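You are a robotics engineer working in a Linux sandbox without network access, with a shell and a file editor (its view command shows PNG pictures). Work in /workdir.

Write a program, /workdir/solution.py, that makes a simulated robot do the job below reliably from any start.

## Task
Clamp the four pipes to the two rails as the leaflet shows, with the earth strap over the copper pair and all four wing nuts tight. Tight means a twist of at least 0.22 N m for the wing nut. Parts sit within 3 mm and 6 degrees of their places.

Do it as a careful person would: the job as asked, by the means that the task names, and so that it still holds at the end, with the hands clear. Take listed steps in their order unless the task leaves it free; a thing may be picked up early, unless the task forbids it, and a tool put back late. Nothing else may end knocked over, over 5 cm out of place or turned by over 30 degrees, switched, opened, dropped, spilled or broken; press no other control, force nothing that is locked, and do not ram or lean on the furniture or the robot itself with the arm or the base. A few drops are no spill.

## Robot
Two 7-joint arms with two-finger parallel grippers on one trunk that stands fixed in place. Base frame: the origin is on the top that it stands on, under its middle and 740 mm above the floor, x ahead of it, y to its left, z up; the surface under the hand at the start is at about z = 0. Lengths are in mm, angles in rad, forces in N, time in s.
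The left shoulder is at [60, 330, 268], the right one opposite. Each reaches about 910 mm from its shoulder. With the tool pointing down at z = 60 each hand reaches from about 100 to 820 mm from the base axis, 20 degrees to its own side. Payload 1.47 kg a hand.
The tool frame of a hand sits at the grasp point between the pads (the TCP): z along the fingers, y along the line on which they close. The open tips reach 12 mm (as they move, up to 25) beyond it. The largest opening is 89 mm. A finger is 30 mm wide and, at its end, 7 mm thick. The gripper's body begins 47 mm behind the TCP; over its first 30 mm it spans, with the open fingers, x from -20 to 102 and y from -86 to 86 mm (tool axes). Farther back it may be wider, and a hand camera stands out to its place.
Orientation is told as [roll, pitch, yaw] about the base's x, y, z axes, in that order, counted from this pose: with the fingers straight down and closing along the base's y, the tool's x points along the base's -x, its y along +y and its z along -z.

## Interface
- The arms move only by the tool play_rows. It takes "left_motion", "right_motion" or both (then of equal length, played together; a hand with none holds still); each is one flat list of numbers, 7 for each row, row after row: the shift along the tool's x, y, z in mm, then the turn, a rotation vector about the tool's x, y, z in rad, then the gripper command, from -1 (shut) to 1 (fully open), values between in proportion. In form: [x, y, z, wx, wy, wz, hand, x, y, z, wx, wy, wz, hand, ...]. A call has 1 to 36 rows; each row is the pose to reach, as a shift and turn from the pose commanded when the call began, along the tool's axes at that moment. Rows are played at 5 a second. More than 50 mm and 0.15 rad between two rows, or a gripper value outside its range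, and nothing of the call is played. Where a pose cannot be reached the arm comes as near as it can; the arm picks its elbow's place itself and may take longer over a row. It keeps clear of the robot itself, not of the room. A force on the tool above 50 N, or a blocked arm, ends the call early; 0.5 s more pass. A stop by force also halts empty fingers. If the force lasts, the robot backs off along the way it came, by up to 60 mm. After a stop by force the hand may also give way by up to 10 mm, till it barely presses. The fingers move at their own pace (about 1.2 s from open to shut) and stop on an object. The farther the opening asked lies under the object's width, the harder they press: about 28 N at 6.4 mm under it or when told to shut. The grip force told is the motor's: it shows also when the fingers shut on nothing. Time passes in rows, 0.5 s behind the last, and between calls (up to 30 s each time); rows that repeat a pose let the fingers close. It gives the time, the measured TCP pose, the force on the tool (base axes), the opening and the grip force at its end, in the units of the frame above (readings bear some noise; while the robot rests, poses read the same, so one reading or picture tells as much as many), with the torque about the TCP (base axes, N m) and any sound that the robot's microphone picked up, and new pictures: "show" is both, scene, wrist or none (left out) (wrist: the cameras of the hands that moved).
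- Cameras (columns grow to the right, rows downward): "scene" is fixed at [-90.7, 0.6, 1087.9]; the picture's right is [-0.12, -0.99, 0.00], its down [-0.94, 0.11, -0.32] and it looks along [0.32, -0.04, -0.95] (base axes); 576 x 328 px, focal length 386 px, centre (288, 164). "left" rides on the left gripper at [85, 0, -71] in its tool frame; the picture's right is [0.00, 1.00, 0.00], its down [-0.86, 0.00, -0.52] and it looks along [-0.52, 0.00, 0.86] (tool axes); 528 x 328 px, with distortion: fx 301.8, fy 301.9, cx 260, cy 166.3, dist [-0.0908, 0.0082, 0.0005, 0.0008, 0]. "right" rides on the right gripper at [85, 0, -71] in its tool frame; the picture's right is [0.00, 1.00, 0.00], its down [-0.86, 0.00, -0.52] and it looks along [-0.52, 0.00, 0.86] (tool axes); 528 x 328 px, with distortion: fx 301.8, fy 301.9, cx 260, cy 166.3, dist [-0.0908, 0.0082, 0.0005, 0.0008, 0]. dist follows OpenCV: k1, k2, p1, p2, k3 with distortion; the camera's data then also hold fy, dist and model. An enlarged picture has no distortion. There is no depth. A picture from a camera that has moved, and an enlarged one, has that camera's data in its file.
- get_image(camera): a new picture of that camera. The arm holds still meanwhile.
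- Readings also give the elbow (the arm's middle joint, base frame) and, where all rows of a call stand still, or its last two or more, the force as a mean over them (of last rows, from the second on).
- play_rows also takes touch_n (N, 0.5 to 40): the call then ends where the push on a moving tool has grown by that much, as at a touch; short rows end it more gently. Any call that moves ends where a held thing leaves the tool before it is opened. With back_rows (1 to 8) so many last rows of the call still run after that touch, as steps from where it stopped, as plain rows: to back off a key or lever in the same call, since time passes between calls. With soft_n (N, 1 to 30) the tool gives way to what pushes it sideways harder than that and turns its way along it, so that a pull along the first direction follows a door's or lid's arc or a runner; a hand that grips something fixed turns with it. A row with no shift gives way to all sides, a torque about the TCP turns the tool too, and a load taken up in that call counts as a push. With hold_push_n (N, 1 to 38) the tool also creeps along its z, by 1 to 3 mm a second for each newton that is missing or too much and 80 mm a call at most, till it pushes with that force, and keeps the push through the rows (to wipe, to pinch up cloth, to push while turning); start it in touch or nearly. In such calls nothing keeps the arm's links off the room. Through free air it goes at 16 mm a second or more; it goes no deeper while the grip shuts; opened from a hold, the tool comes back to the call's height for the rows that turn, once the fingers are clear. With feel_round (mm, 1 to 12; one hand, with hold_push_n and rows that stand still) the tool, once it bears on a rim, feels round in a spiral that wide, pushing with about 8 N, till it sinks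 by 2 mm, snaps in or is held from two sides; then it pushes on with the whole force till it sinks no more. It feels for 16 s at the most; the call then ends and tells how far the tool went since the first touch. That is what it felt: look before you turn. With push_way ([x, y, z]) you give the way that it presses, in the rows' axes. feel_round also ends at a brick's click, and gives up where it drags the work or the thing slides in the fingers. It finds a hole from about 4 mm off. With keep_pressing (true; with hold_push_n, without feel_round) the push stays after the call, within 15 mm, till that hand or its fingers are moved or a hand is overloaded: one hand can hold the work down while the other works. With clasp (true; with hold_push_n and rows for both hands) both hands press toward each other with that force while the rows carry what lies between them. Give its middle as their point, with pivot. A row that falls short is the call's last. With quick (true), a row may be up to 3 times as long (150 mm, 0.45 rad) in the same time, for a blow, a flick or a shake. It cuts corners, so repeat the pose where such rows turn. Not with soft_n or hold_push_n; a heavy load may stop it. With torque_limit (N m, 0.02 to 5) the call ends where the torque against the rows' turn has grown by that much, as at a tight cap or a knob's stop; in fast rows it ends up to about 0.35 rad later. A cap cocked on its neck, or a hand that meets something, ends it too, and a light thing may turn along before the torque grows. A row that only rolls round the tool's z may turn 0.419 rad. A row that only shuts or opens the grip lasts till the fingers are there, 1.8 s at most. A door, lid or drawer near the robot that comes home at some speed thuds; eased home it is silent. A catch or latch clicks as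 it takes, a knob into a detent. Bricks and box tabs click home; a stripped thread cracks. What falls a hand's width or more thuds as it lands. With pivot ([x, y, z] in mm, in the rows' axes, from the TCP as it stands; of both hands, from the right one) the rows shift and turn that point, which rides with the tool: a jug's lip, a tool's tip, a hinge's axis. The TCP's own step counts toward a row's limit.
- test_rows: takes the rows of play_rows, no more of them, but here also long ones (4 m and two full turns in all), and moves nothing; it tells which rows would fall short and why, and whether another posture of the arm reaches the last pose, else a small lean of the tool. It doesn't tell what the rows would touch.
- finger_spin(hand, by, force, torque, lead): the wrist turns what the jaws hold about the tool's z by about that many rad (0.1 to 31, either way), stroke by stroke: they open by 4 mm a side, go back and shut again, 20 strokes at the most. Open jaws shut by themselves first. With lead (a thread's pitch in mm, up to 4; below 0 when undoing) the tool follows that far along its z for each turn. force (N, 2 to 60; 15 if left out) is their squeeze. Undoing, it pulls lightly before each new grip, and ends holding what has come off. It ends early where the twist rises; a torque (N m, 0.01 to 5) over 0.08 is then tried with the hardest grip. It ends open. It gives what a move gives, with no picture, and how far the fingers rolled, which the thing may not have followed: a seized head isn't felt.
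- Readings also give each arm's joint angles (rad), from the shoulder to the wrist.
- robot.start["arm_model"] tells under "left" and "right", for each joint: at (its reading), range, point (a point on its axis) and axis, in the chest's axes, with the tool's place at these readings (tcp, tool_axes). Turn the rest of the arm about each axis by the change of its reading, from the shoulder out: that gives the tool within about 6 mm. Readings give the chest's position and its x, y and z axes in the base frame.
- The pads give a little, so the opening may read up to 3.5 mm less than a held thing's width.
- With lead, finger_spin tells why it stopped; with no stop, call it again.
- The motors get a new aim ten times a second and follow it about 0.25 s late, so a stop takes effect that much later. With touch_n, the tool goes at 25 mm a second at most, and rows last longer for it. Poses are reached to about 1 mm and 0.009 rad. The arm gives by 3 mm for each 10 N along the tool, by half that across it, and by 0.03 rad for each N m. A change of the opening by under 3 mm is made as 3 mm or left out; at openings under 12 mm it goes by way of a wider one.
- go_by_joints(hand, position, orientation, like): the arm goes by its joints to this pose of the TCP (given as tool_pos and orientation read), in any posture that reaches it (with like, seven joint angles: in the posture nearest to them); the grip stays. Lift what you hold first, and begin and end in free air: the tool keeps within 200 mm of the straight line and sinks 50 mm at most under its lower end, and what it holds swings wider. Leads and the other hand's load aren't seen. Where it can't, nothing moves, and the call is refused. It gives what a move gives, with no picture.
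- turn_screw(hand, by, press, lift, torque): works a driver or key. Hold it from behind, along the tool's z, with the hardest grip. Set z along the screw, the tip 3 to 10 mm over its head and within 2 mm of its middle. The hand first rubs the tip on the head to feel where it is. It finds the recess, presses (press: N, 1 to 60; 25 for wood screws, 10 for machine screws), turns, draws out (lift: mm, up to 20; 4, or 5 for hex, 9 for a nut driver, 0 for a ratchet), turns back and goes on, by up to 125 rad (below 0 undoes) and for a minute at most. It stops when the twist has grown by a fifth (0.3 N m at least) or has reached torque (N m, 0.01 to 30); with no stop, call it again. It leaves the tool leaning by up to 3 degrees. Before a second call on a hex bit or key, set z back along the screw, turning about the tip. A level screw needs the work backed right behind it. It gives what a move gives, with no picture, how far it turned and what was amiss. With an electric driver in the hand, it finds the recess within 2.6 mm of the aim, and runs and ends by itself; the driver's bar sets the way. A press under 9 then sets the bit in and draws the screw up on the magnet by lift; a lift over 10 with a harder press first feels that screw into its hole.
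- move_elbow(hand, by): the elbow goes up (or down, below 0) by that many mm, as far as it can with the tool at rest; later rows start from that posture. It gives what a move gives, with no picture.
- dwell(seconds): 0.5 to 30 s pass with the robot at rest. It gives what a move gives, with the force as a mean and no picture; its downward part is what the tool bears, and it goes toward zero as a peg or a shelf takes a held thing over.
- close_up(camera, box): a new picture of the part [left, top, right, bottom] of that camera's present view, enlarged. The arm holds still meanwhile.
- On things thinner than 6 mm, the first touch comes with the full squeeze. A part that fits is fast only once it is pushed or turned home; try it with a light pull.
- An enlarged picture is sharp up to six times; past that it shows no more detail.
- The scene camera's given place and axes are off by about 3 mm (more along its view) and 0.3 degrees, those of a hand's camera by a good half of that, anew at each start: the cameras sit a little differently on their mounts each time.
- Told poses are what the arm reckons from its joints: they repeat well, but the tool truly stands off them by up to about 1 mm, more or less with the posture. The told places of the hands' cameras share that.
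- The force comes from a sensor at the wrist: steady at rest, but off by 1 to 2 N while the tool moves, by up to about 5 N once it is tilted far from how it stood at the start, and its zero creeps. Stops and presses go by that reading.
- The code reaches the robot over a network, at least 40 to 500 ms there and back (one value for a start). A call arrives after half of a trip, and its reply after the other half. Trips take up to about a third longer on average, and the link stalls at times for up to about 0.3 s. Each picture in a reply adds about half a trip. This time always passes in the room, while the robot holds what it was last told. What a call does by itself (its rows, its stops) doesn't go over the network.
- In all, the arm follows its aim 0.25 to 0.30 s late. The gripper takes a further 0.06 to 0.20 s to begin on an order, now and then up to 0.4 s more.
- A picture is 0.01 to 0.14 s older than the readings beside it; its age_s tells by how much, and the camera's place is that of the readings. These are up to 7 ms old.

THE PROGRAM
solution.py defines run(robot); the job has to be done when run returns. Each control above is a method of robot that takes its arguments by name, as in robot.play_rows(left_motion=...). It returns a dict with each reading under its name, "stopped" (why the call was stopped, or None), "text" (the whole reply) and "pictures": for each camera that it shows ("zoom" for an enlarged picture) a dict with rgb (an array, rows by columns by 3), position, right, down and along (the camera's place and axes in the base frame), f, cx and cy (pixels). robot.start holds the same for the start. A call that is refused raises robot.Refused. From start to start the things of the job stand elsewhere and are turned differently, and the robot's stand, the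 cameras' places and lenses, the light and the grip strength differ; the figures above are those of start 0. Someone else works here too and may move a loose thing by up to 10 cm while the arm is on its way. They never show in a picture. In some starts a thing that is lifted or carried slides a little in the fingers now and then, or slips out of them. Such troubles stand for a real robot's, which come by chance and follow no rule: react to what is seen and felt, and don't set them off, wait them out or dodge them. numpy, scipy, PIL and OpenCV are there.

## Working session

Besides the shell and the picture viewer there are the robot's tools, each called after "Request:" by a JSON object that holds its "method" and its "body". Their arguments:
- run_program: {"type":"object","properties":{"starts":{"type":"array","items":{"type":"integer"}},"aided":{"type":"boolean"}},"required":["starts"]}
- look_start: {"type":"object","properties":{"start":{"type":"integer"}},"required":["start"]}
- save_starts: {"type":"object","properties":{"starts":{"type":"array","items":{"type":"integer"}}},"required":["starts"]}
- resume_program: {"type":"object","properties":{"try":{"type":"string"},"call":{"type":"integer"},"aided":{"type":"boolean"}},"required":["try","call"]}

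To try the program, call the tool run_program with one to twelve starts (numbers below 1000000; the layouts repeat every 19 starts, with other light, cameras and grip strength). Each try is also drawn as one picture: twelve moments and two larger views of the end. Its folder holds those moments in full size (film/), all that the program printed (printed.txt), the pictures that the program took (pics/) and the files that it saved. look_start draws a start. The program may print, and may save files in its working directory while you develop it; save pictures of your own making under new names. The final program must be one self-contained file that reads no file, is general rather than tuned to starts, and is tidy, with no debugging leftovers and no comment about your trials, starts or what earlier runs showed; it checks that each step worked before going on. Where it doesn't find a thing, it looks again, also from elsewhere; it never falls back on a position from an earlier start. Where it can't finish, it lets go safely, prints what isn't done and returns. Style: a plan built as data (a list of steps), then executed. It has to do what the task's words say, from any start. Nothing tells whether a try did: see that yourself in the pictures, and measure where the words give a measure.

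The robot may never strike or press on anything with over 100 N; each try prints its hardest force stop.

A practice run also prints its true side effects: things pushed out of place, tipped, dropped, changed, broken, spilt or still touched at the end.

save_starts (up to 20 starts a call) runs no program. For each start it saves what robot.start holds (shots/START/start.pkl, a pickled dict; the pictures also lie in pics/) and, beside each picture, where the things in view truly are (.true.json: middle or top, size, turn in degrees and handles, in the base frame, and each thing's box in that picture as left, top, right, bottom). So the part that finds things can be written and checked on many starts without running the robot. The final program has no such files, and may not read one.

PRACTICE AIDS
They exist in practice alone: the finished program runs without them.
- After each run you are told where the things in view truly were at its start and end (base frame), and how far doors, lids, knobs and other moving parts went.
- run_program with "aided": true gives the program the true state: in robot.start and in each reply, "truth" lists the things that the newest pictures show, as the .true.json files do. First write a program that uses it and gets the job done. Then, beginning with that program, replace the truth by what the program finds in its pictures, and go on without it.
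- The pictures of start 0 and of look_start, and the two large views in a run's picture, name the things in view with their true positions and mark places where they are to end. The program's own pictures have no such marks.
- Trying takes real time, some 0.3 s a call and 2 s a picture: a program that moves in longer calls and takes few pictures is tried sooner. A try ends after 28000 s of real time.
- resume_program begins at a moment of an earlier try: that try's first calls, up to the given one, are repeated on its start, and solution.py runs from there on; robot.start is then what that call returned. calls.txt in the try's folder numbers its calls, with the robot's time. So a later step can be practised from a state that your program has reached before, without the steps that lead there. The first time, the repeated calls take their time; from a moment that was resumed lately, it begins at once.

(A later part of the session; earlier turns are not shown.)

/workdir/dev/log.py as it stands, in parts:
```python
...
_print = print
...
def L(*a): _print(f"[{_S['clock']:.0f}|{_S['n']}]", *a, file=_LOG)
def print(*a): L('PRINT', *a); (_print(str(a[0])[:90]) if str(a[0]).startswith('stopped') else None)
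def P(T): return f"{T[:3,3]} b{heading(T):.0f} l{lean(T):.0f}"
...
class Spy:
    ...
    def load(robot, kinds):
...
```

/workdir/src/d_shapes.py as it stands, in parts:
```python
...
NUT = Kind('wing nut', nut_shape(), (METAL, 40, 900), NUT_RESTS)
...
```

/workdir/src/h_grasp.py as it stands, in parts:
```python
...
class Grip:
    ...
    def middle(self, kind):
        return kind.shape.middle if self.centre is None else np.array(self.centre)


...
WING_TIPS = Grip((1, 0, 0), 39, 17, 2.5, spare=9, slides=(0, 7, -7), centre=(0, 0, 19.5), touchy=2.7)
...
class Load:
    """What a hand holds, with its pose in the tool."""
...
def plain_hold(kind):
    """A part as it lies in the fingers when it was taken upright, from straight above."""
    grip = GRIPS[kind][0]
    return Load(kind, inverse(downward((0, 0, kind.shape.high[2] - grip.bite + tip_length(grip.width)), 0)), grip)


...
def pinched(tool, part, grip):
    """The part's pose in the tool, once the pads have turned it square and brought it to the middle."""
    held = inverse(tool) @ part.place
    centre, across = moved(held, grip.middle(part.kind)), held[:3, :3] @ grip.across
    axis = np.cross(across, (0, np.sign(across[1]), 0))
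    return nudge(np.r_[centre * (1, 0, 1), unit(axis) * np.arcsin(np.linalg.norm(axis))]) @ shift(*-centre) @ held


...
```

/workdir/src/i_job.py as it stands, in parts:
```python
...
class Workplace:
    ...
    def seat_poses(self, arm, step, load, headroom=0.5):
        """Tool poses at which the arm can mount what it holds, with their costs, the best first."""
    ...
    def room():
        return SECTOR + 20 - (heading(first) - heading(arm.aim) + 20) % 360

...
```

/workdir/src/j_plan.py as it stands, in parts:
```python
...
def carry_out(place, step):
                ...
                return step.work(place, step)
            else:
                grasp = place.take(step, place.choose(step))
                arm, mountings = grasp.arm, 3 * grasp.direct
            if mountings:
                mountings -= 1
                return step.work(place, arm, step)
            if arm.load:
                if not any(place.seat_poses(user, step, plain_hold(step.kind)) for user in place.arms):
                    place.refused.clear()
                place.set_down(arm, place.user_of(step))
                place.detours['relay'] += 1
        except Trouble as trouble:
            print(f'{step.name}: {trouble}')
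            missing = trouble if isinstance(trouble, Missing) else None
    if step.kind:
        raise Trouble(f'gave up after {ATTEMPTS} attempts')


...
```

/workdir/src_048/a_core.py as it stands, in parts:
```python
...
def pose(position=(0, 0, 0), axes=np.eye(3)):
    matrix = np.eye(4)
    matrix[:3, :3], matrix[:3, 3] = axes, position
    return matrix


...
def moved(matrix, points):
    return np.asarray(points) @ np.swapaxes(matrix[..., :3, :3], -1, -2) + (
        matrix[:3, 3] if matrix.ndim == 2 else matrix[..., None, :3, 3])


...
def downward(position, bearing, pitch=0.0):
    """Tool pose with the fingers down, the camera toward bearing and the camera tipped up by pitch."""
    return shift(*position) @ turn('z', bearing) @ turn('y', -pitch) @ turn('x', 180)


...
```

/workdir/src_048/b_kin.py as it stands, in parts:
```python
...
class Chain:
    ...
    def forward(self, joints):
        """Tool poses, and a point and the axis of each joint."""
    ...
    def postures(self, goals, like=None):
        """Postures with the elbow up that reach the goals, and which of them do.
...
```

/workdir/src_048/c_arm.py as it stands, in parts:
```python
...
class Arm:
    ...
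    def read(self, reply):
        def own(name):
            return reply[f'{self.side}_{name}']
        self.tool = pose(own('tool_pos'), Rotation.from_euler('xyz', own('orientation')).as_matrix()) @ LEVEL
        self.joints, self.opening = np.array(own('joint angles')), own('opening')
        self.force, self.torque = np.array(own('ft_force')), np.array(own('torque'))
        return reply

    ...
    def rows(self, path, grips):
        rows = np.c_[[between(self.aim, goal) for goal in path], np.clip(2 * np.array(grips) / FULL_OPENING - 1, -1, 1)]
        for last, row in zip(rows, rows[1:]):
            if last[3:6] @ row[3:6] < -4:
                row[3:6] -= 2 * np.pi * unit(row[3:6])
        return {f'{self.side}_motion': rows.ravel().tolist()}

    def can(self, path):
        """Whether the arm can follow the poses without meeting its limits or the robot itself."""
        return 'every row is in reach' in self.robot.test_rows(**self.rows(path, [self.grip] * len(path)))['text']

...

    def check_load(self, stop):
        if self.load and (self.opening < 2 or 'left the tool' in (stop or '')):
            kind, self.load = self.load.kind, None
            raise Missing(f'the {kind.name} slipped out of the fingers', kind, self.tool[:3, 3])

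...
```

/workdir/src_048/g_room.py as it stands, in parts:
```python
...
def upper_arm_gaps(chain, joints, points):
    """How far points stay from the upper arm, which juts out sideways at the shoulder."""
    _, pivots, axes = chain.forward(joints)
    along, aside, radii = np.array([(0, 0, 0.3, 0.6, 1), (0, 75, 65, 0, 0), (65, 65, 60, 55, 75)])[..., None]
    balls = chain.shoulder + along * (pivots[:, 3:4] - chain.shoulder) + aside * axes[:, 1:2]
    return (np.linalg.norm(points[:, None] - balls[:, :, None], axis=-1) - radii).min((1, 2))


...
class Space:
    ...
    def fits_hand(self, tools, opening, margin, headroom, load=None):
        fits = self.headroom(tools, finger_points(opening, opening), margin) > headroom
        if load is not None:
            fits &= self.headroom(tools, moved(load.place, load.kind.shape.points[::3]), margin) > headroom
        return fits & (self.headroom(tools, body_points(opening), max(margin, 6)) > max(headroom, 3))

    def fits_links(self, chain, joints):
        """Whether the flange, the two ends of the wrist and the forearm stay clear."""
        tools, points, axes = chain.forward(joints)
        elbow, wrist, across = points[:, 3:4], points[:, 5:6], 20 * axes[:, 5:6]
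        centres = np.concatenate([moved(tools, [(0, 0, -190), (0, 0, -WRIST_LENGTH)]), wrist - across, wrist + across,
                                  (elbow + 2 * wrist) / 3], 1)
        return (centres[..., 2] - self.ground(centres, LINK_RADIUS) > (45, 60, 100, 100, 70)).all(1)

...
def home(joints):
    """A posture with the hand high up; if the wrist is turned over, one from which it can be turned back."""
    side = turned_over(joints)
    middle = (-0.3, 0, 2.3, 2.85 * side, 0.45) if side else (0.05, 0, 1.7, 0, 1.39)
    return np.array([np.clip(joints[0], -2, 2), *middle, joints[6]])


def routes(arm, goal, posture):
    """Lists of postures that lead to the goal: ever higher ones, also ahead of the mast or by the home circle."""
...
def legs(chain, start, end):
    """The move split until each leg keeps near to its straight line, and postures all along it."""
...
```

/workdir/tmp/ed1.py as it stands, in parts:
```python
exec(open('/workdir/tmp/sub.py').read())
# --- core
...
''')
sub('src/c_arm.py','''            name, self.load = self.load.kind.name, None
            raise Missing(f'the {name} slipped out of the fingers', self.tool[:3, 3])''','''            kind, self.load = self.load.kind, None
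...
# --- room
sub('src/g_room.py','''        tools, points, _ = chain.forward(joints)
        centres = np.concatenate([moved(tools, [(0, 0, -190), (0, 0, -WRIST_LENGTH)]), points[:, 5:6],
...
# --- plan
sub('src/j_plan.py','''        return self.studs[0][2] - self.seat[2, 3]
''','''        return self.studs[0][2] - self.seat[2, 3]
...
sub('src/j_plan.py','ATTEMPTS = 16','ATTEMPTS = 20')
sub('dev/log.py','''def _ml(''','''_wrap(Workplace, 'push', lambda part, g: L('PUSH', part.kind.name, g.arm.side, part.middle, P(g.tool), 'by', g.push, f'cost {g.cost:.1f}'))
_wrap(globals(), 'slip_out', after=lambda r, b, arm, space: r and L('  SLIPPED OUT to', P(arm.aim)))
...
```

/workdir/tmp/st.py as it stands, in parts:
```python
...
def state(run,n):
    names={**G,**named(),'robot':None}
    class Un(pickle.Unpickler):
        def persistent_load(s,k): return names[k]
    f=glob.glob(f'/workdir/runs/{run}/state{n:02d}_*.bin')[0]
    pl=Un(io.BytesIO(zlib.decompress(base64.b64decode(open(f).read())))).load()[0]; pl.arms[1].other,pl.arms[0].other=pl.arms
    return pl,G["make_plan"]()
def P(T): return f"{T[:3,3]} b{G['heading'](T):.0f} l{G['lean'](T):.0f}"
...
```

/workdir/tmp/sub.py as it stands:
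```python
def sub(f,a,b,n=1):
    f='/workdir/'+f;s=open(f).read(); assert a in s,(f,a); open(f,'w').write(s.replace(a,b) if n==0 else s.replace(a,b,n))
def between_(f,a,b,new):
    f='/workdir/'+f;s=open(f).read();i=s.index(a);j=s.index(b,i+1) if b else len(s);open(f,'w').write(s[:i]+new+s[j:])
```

```bash
cd /workdir && sed -n 74,88p runs/049_start16/log.txt | cut -c1-260; echo ...; sed -n 115,140p runs/049_start16/log.txt | cut -c1-260; cat src/b_kin.py
```

```text
[309|233] SET DOWN [ 400.4 -609.8   10.6]
[322|242] inspect wing nut [ 479.7 -282.7    6.8] moved [ 1.6 -0.8  0. ] q0.82 up-0.19 true [-0.3  0.3 -0.2] y-156.0 t100
[324|244] PICK wing nut right w 39 [ 476.1 -274.7   24.7] b114 l0 cost 6.4 relay
[326|245]     play r {'touch_n': 4} [ 476.  -274.9   25.1] F [-0.3 -0.7  0. ] Tz 0.01 w 47.5 q7 -1.859 
[330|248]   load [ 0.  -0.4 -0.4 -0.9  0.1  0.1] borne 0.96 w38.7 true [-0.3 -0.9 -0.6] y-155.0 t100
[342|255]     play r {'touch_n': 3} [ 268.  -617.4   28.6] F [1.2 0.2 1.9] Tz 0.05 w 38.7 q7 -2.871 ['st 14 (right hand): touch']
[344|257] SET DOWN [ 280.  -610.4   10.6]
[380|321]   NO WAY left [ 205.  -279.2  107.3] b-19 l10 from [ 197.7 -144.7  326.4] b-23 l0 [1.159, 0.045, 0.133, 1.709, -0.007, 1.382, 0.894]
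[408|337] inspect wing nut [ 195.1 -276.     6.7] moved [ 2.3 -1.1 -0. ] q0.93 up-0.18 true [ 0.1 -0.  -0.3] y71.0 t100
[410|339] PICK wing nut right w 39 [ 205.9 -279.8   27.1] b-19 l10 cost 13.0 relay
[413|340]     play r {'touch_n': 2} [ 205.4 -279.8   25.5] F [ 0.1 -0.6  1.3] Tz 0.01 w 48.0 q7 -1.93 ['st 8 (right hand): touch']
[417|344]   load [ 0.2 -0.5 -0.9 -0.5 -0.2 -0.2] borne 0.91 w38.7 true [-0.7 -0.7 -0.4] y70.0 t99
[423|346]     play r {'touch_n': 4} [ 274.5 -342.8  153.1] F [ 0.  -0.6 -0.6] Tz -0.01 w 38.7 q7 -2.196 
[423|346]   SLIPPED OUT to [ 273.7 -342.4  153.3] b-19 l10
[423|346]   NO WAY right [ 223.5 -690.2   75.4] b0 l66 from [ 273.7 -342.4  153.3] b-19 l10 [1.501, -0.586, -1.267, 2.45, 2.639, -1.105, -2.196]
...
[423|346]   NO WAY right [ 439.9 -698.9   75.8] b-90 l0 from [ 273.7 -342.4  153.3] b-19 l10 [1.501, -0.586, -1.267, 2.45, 2.639, -1.105, -2.196]
[423|346] PRINT room beside the plate: there is no room to put the wing nut down
[423|346] END cpu 47.212806218
# ---------------------------------------------------------------------------------------------
# Kinematics
# ---------------------------------------------------------------------------------------------

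WRIST_LENGTH = 247


def turned_over(joints):
    """The side to which the wrist is turned over in each posture, or 0."""
    return np.sign(joints[..., 4]) * (np.abs(joints[..., 4]) > 2.2)


class Chain:
    """Forward and inverse kinematics of one arm, for many postures at once."""

    def __init__(self, start, side):
        model = start['arm_model'][side]
        chest = pose(start['chest position'], np.array(start['chest axes'], float).T)
        self.at, self.limits = np.array(model['at']), np.array(model['range'])
        self.points = moved(chest, model['point'])
        self.axes = unit(np.array(model['axis']) @ chest[:3, :3].T)
        self.tool = chest @ pose(model['tcp'], Rotation.from_matrix(np.array(model['tool_axes']).T).as_matrix())
        self.skew = np.cross(np.eye(3)[None], self.axes[:, None])
        self.shoulder, self.clockwise = self.points[0], np.sign(self.axes[6] @ self.tool[:3, 2])

    def forward(self, joints):
        """Tool poses, and a point and the axis of each joint."""
        count = len(joints)
        axes, offset = np.tile(np.eye(3), (count, 1, 1)), np.zeros((count, 3))
        points, directions = np.empty((count, 7, 3)), np.empty((count, 7, 3))
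        for i, skew in enumerate(self.skew):
            points[:, i], directions[:, i] = axes @ self.points[i] + offset, axes @ self.axes[i]
            angle = (joints[:, i] - self.at[i])[:, None, None]
            axes = axes @ (np.eye(3) + np.sin(angle) * skew + (1 - np.cos(angle)) * (skew @ skew))
            offset = points[:, i] - axes @ self.points[i]
        tools = np.tile(np.eye(4), (count, 1, 1))
        tools[:, :3, :3], tools[:, :3, 3] = axes @ self.tool[:3, :3], axes @ self.tool[:3, 3] + offset
        return tools, points, directions

    def postures(self, goals, like=None):
        """Postures with the elbow up that reach the goals, and which of them do.

        Near the shoulder the wrist is turned over, so that the arm folds less; or it is as in the postures like.
        """
        goals = np.asarray(goals).reshape(-1, 4, 4)
        wrist = goals[:, :3, 3] - WRIST_LENGTH * goals[:, :3, 2] - self.shoulder
        bearings = np.arctan2(wrist[:, 1], wrist[:, 0]) * np.sign(self.axes[0, 2])
        joints, reached = np.zeros((len(goals), 7)), np.zeros(len(goals), bool)
        for twist, over in ((0, 0), (1.3, 0), (-1.3, 0), (2.85, 1), (-2.85, -1)):
            left = ~reached & (np.linalg.norm(wrist, axis=1) < (240 if over and like is None else 780))
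            left &= ((abs(twist) != 1.3) | (lean(goals) > 25)) & (like is None or turned_over(like) == over)
            if left.any():
                seed = (0.4 * over, -0.3, -0.6 * over, 2.6, twist, -0.8, 0) if over else (0, 0, 0, 2.0, twist, 1.1, 0)
                joints[left], found = self.solve(goals[left], seed + np.outer(bearings[left], np.eye(7)[0]))
                reached[left] = found & (turned_over(joints[left]) == over)
        return joints, reached

    def solve(self, goals, seeds):
        """Postures near the seeds that reach the goals, and which of them do."""
        goals, joints = np.asarray(goals), np.array(seeds, float)
        held = np.arange(len(joints)), np.where(turned_over(joints), 4, 2)
        for _ in range(30):
            tools, points, directions = self.forward(joints)
            twist = Rotation.from_matrix(goals[:, :3, :3] @ tools[:, :3, :3].transpose(0, 2, 1)).as_rotvec()
            error = np.c_[(goals[:, :3, 3] - tools[:, :3, 3]) / 200, twist]
            if np.abs(error).max() < 1e-4:
                break
            jacobian = np.concatenate([np.cross(directions, tools[:, None, :3, 3] - points) / 200, directions], 2)
            jacobian[held] = 0
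            square = jacobian.transpose(0, 2, 1) @ jacobian + 2e-3 * np.eye(6)
            step = (jacobian @ np.linalg.solve(square, error[..., None]))[..., 0]
            joints += step * np.minimum(1, 0.5 / (np.abs(step).max(1, keepdims=True) + 1e-9))
            joints[:, :6] = np.clip(joints[:, :6], self.limits[:6, 0], self.limits[:6, 1])
            joints[:, 6] = (joints[:, 6] + np.pi) % (2 * np.pi) - np.pi
        within = np.abs(joints[:, 6]) < self.limits[6, 1] - 0.05
        return joints, (np.linalg.norm(error, axis=1) < 3e-3) & within
```

```bash
cd /workdir && python3 - <<'E'
exec(open('/workdir/tmp/sub.py').read())
sub('src/j_plan.py',"if not any(place.seat_poses(user, step, plain_hold(step.kind)) for user in place.arms):","if step.kind and not any(place.seat_poses(user, step, plain_hold(step.kind)) for user in place.arms):")
E
cat tmp/st.py; ls runs/049_start16/*.bin; cat tmp/sim.py; sed -n 1,20p runs/049_start16/log.txt | cut -c1-400
```

```text
"""offline: load a saved state.  place,plan=state('033_start13',3)"""
import glob,pickle,io,zlib,base64,sys
import __main__ as M
src=''.join(open(f).read()+'\n\n' for f in sorted(glob.glob('/workdir/src/[a-z]_*.py')))
exec(compile(src,'sol','exec'),M.__dict__)
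G=M.__dict__
G['np'].set_printoptions(precision=1,suppress=True,linewidth=200)
def named():
    d = {k: v for k, v in G.items() if isinstance(v, (G['Kind'], G['Shape']))}
    d.update({k+'.shape': v.shape for k, v in d.items() if isinstance(v, G['Kind'])})
    d.update({f'{k.name}.g{i}': g for k, gs in G['GRIPS'].items() for i, g in enumerate(gs)})
    return d
def state(run,n):
    names={**G,**named(),'robot':None}
    class Un(pickle.Unpickler):
        def persistent_load(s,k): return names[k]
    f=glob.glob(f'/workdir/runs/{run}/state{n:02d}_*.bin')[0]
    pl=Un(io.BytesIO(zlib.decompress(base64.b64decode(open(f).read())))).load()[0]; pl.arms[1].other,pl.arms[0].other=pl.arms
    return pl,G["make_plan"]()
def P(T): return f"{T[:3,3]} b{G['heading'](T):.0f} l{G['lean'](T):.0f}"
def pics(run): return pickle.load(open(f'/workdir/runs/{run}/pics.pkl','rb'))
def layout(s):
    class Fake: start=pickle.load(open(f'/workdir/shots/{s}/start.pkl','rb'))
    d=pickle.load(open(f'/workdir/tmp/lay/{s}.pkl','rb')); plan=G['make_plan']()
    place=G['Workplace'](Fake,[st.kind for st in plan if st.fetch]); kinds={k.name:k for k in place.kinds}
    for a in place.arms:
        a.aim=a.tool=a.parking; a.joints=a.chain.postures(a.aim)[0][0]
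        if a.side in d['plates']: place.plates[a]=d['plates'][a.side]
    place.room.fixtures+=list(zip((G['RACK'],G['LEAFLET'],G['PLATE']),d['fix'])); place.room.clutter=d['clutter']
    place.room.loose=[G['Sighting'](kinds[k],p,q) for k,p,q in d['loose']]
    return place,plan
__all__=[k for k in {**G,**globals()} if not k.startswith('_')]
globals().update({k:v for k,v in G.items() if k not in globals()})
runs/049_start16/state00_58.bin
runs/049_start16/state01_91.bin
runs/049_start16/state02_122.bin
runs/049_start16/state03_184.bin
runs/049_start16/state04_211.bin
"""offline walk through the plan of a layout"""
from st import *
import sys,time
def ini(k): return k.name[0]+k.name.split()[-1][:3]
def handle(place,step,part,tag):
    for n in range(7):
        t=time.time(); g=place.best_grasp(step,part)
        if g is None: print('   NONE',tag,ini(part.kind),part.middle[:2].round()); return False
        kind='push' if g.held is None else 'direct' if g.direct else 'relay'
        if g.cost>7 and not (part.kind is NUT and g.cost<11 and kind=='relay') or kind=='push' or tag: print('  ',tag,ini(part.kind),part.middle[:2].round(),kind,g.arm.side[0],'w',g.grip.width,f'b{heading(g.tool):.0f} l{lean(g.tool):.0f} c{g.cost:.1f}',np.round(g.push[:2]) if kind=='push' else '')
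        if kind=='direct': return True
        if kind=='push':
            part.place=shift(*(np.array(g.push)-12*unit(np.array(g.push))))@part.place; place.detours['push']+=1
            if tag: return True
            continue
        g.arm.load=Load(part.kind,g.held,g.grip); g.arm.aim=raised(g.tool,60); place.room.loose.remove(part)
        ways=[tool for _,tool in ways_down(g.arm.load,g.tool@g.held)]
        tool=next((t for way in ways for t in set_down_poses(g.arm,place.room.space(),way,place.user_of(step))[:1]),None)
        g.arm.load=None; g.arm.aim=g.arm.parking
        if tool is None: print('   NO ROOM'); return False
        part.place=settled(part.kind,tool@g.held); place.room.loose.append(part); place.detours['relay']+=not tag
        if tag: return True
    print('   LOOP',step.name); return False
for s in map(int,sys.argv[1:]):
    place,plan=layout(s); print('==',s,place.room.fixtures[-1][1][:2,3].round(),[a.side for a in place.plates],flush=True)
    for kind in set(place.kinds):
        for p in sorted((p for p in place.room.loose if p.kind is kind),key=lambda p:-p.quality)[place.wanted(kind):]: place.room.loose.remove(p)
    for step in plan:
        place.detours=Counter()
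        if step.kind is None:
            for _ in range(12):
                o=[(place.best_grasp(step,p),p) for p in place.room.loose if hemmed_in(place,p)]
                o=[(g.cost,p) for g,p in o if g]
                if not o: break
                handle(place,step,min(o,key=lambda x:x[0])[1],'room')
        elif step.fetch:
            o=[(place.best_grasp(step,p),p) for p in place.room.loose if p.kind is step.kind]
            if not o: print('   MISSING',step.name); continue
            part=min(o,key=lambda x:x[0].cost if x[0] else 99)[1]
            handle(place,step,part,'')
            if part in place.room.loose: place.room.loose.remove(part)
            part.place=place.room.fixtures[-1][1]@step.seat; place.room.mounted.append(part)
    sys.stdout.flush()
[73|46] cal right [ 1.2  0.8 -0.8 -0.   0.1  0. ] [ 340.  -310.5   -0.1] b0 l180
[94|58] cal left [-0.3 -0.5 -0.   0.  -0.  -0. ] [ 340.9 -310.     0.2] b-0 l180
[94|58] survey cold pipe [338. -47.] 0.96; earth strap [ 159. -142.] 0.89; hot pipe [338. -97.] 0.90; large saddle [  68. -691.] 0.95; large saddle [  56. -542.] 0.92; large top [ 323. -734.] 0.92; large top [ 467. -544.] 0.84; small saddle [ 353. -623.] 0.92; small saddle [ 186. -529.] 0.88; small top [ 530. -653.] 0.90; small top [ 344. -525.] 0.84; waste pipe [340.  69.] 0.97; waste pipe [340. 
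[94|58] PRINT stage 9
[110|66] inspect small saddle [ 351.1 -621.    10.7] moved [-1.9  1.5 -0.3] q1.00 up1.00 true [ 0.1 -0.  -0.3] y-119.0 t0
[112|68] PICK small saddle right w 30.0 [ 360.1 -604.3   32.2] b62 l10 cost 3.9 direct
[114|69]     play r {'touch_n': 4} [ 360.1 -604.2   31.6] F [-0.1 -0.4  0.1] Tz 0.01 w 45.5 q7 -1.428 
[117|72]   load [-0.6  0.2 -0.  -0.   0.3 -0.1] borne 0.99 w29.9 true [-0.5 -1.2 -0.7] y-118.0 t0
[124|80]   stud [-0.6  0.6  0. ] 0.52
[126|83]   stud [-0.5  0.1  0. ] 0.64
[126|84]   load [-0.2  0.  -0.1 -0.   0.1 -0. ] borne 0.96 w29.9 true [ 0.1 -0.8 -0.6] y-90.0 t0
[132|86]     play r {'touch_n': 4} [ 274.3 -228.1   52.7] F [-0.1 -0.6  0.7] Tz 0.04 w 29.9 q7 -0.833 ['st 17 (right hand): touch']
[132|86]   lowered over 0.5 (from 64.3) [-0.3  0. ]
[132|86]   seated 0.5 [-0.1 -0.6  0.7]
[136|91]   confirm [-0.1  0.3 -0.1  0.1  0.3  0. ] 0.95 true [ 0.4 -1.  -1. ] y-90.0 t0
[136|91] PRINT done: small saddle on the near rail
[144|97] inspect small saddle [ 183.4 -528.5   10.9] moved [-2.2  0.6 -0.1] q1.00 up1.00 true [ 0.4 -0.5 -0.1] y-35.0 t0
[146|99] PICK small saddle right w 30.0 [ 185.9 -530.2   32.3] b-35 l10 cost 2.5 direct
[148|100]     play r {'touch_n': 4} [ 185.6 -530.1   31.9] F [ 0.  -0.6  0. ] Tz -0.01 w 45.5 q7 -0.265 
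[151|103]   load [ 0.7 -0.2  0.   0.   0.1  0.2] borne 0.96 w29.9 true [-0.7  0.3 -0.8] y-35.0 t0
```

```bash
cd /workdir/tmp && cat > t7.py <<'E'
from st import *
place,plan=state('049_start16',4)
arm=place.arms[1]
for p in place.room.loose: print(p.kind.name,p.middle.round(),round(p.quality,2))
nut=min((p for p in place.room.loose if p.kind is NUT),key=lambda p:np.linalg.norm(p.middle[:2]-(195,-276)))
place.room.loose.remove(nut)
arm.joints=np.array([1.501, -0.586, -1.267, 2.45, 2.639, -1.105, -2.196]); arm.aim=arm.tool=arm.chain.forward(arm.joints[None])[0][0]; arm.opening=38.7
g=pinched(downward((205.9,-279.8,27.1),-19,10),nut,WING_TIPS); arm.load=Load(NUT,g,WING_TIPS)
o=arm.other; o.aim=o.parking; o.joints=o.chain.postures(o.aim)[0][0]
space=place.room.space()
goal=downward((447.8,-685.7,75.8),30,0); posture=arm.chain.postures(goal)[0][0]
print(P(arm.aim),posture)
for route in routes(arm,goal,posture):
    pieces=[legs(arm.chain,a,b) for a,b in zip([arm.joints,*route],route)]
    J=np.concatenate([p[1] for p in pieces]); T=arm.chain.forward(J)[0]
    h=space.fits_hand(T,39,4,5,arm.load); l=space.fits_links(arm.chain,J)
    pts=moved(T@arm.load.place,NUT.shape.points[::5]); u=upper_arm_gaps(arm.chain,J,pts)
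    print(len(route),len(J),'hand',np.flatnonzero(~h)[[0,-1]] if (~h).any() else '', 'links',np.flatnonzero(~l)[[0,-1]] if (~l).any() else '', 'upper',u.min().round(), np.flatnonzero(u<12)[[0,-1]] if (u<12).any() else '', [len(p[1]) for p in pieces])
    if (~h).any(): print('    ',P(T[np.flatnonzero(~h)[0]]))
    if (~l).any(): print('    ',P(T[np.flatnonzero(~l)[0]]), J[np.flatnonzero(~l)[0]])
    if (u<12).any(): print('    u',P(T[u.argmin()]), J[u.argmin()])
E
python3 t7.py
```

```text
earth strap [ 159. -142.   10.] 0.89
cold pipe [338. -47.  17.] 0.96
hot pipe [338. -97.  17.] 0.9
wing nut [ 193. -275.    7.] 0.96
wing nut [ 481. -376.    7.] 0.95
wing nut [ 478. -282.    7.] 0.95
large top [ 467. -544.   13.] 0.84
small top [ 344. -525.   11.] 0.84
wing nut [ 107. -446.    7.] 0.94
large top [ 323. -734.   13.] 0.92
small top [ 530. -653.   10.] 0.9
waste pipe [340.  69.  22.] 0.97
waste pipe [340.   8.  22.] 0.97
wing nut [338. 319.   7.] 0.34
wing nut [216. 446.   7.] 0.31
wing nut [401. 416.   7.] 0.33
wing nut [338. 381.   7.] 0.38
wing nut [273. 355.   7.] 0.37
wing nut [399. 346.   7.] 0.37
wing nut [ 345. 1053.    7.] 0.61
[ 273.8 -342.4  153.4] b-19 l10 [-0.7  0.4  0.   2.   0.   0.8 -1.3]
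2 151 hand [109 135] links [53 54] upper 156.0  [54, 97]
     [ 606.3 -130.9  237.5] b52 l49
     [ 87.4 224.3 418.9] b3 l90 [ 1.5 -0.3  0.   2.3  2.9  0.5 -2.2]
3 176 hand  links [53 54] upper 156.0  [54, 98, 24]
     [ 87.4 224.3 418.9] b3 l90 [ 1.5 -0.3  0.   2.3  2.9  0.5 -2.2]
2 151 hand [109 135] links [53 54] upper 156.0  [54, 97]
     [ 606.3 -130.9  237.5] b52 l49
     [ 87.4 224.3 418.9] b3 l90 [ 1.5 -0.3  0.   2.3  2.9  0.5 -2.2]
3 176 hand  links [53 54] upper 156.0  [54, 98, 24]
     [ 87.4 224.3 418.9] b3 l90 [ 1.5 -0.3  0.   2.3  2.9  0.5 -2.2]
3 157 hand [114 134] links [53 54] upper 156.0  [54, 97, 6]
     [ 617.5 -184.1  249.8] b53 l46
     [ 87.4 224.3 418.9] b3 l90 [ 1.5 -0.3  0.   2.3  2.9  0.5 -2.2]
4 178 hand  links [53 54] upper 156.0  [54, 98, 20, 6]
     [ 87.4 224.3 418.9] b3 l90 [ 1.5 -0.3  0.   2.3  2.9  0.5 -2.2]
4 168 hand [129 134] links [60 61] upper 148.0  [5, 56, 97, 10]
     [ 623.1 -282.1  257.4] b53 l39
     [ 87.4 224.3 418.9] b3 l90 [ 1.5 -0.3  0.   2.3  2.9  0.5 -2.2]
5 185 hand  links [60 61] upper 148.0  [5, 56, 98, 16, 10]
     [ 87.4 224.3 418.9] b3 l90 [ 1.5 -0.3  0.   2.3  2.9  0.5 -2.2]
4 189 hand  links [75 76] upper 124.0  [12, 64, 97, 16]
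     [ 87.4 224.3 418.9] b3 l90 [ 1.5 -0.3  0.   2.3  2.9  0.5 -2.2]
5 201 hand  links [75 76] upper 124.0  [12, 64, 98, 11, 16]
     [ 87.4 224.3 418.9] b3 l90 [ 1.5 -0.3  0.   2.3  2.9  0.5 -2.2]
4 211 hand  links [91 92] upper 117.0  [20, 72, 97, 22]
     [ 87.4 224.3 418.9] b3 l90 [ 1.5 -0.3  0.   2.3  2.9  0.5 -2.2]
5 218 hand  links [91 92] upper 117.0  [20, 72, 98, 6, 22]
     [ 87.4 224.3 418.9] b3 l90 [ 1.5 -0.3  0.   2.3  2.9  0.5 -2.2]
3 179 hand  links [53 54] upper 156.0  [54, 97, 28]
     [ 87.4 224.3 418.9] b3 l90 [ 1.5 -0.3  0.   2.3  2.9  0.5 -2.2]
4 191 hand  links [53 54] upper 156.0  [54, 98, 11, 28]
     [ 87.4 224.3 418.9] b3 l90 [ 1.5 -0.3  0.   2.3  2.9  0.5 -2.2]
```

```bash
cd /workdir && python3 - <<'E'
exec(open('/workdir/tmp/sub.py').read())
sub('src/g_room.py',"np.clip(joints[0], -2, 2), *middle","np.clip(joints[0], -2, 1.1), *middle")
between_('src/c_arm.py','    def can(self, path):','    def check_load','''    def verdict(self, path):
        try:
            return self.robot.test_rows(**self.rows(path, [self.grip] * len(path)))['text']
        except self.robot.Refused:
            return ''

    def can(self, path):
        """Whether the arm can follow the poses without meeting its limits or the robot itself."""
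        return 'every row is in reach' in self.verdict(path)

    def could(self, goal):
        """Whether any posture of the arm reaches the pose."""
        text = self.verdict([goal])
        return 'every row is in reach' in text or 'another posture' in text

''')
sub('src/j_plan.py',"""    except Trouble as trouble:
        print(f'stopped: {trouble}')""","""    except Exception as trouble:
        print(f'stopped: {trouble}')""")
sub('dev/log.py',"def print(*a): L('PRINT', *a);","import sys, traceback\ndef print(*a): (_print(traceback.format_exc()[-700:]) if sys.exc_info()[1] and not isinstance(sys.exc_info()[1], Trouble) else None); L('PRINT', *a);")
E
cd tmp && python3 t7.py | grep -v "^ " | tail -14; cd .. && tmp/mk.sh log && cat tmp/rep.py
```

```text
2 151 hand [103 132] links  upper 156.0  [54, 97]
3 176 hand  links  upper 156.0  [54, 98, 24]
2 151 hand [103 132] links  upper 156.0  [54, 97]
3 176 hand  links  upper 156.0  [54, 98, 24]
3 157 hand [109 131] links  upper 156.0  [54, 97, 6]
4 178 hand  links  upper 156.0  [54, 98, 20, 6]
4 168 hand  links  upper 148.0  [5, 56, 97, 10]
5 185 hand  links  upper 148.0  [5, 56, 98, 16, 10]
4 189 hand  links  upper 124.0  [12, 64, 97, 16]
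5 201 hand  links  upper 124.0  [12, 64, 98, 11, 16]
4 211 hand  links  upper 117.0  [20, 72, 97, 22]
5 218 hand  links  upper 117.0  [20, 72, 98, 6, 22]
3 179 hand  links  upper 156.0  [54, 97, 28]
4 191 hand  links  upper 156.0  [54, 98, 11, 28]
2343 solution.py
import sys,glob,re,collections
for d in sorted(glob.glob(f'/workdir/runs/{sys.argv[1]}_*')):
    try: t=open(d+'/log.txt').read().split('\n')
    except: print(d,'no log');continue
    done=sum('PRINT done' in l for l in t)
    print('==',d.split('/')[-1],'done',done,t[-2][:40],'picks',sum('PICK' in l for l in t),'noway',sum('NO WAY' in l for l in t),'search',sum('SEARCH' in l for l in t),'feel',sum('feel_round' in l for l in t))
    c=collections.OrderedDict()
    for l in t:
        if 'PRINT' in l and 'PRINT done' not in l and 'PRINT not done' not in l:
            k,m=l.split(' PRINT ',1); c.setdefault(m[:120],[]).append(k)
    for m,k in c.items(): print('  ',k[0],m,f'x{len(k)}' if len(k)>1 else '')
```

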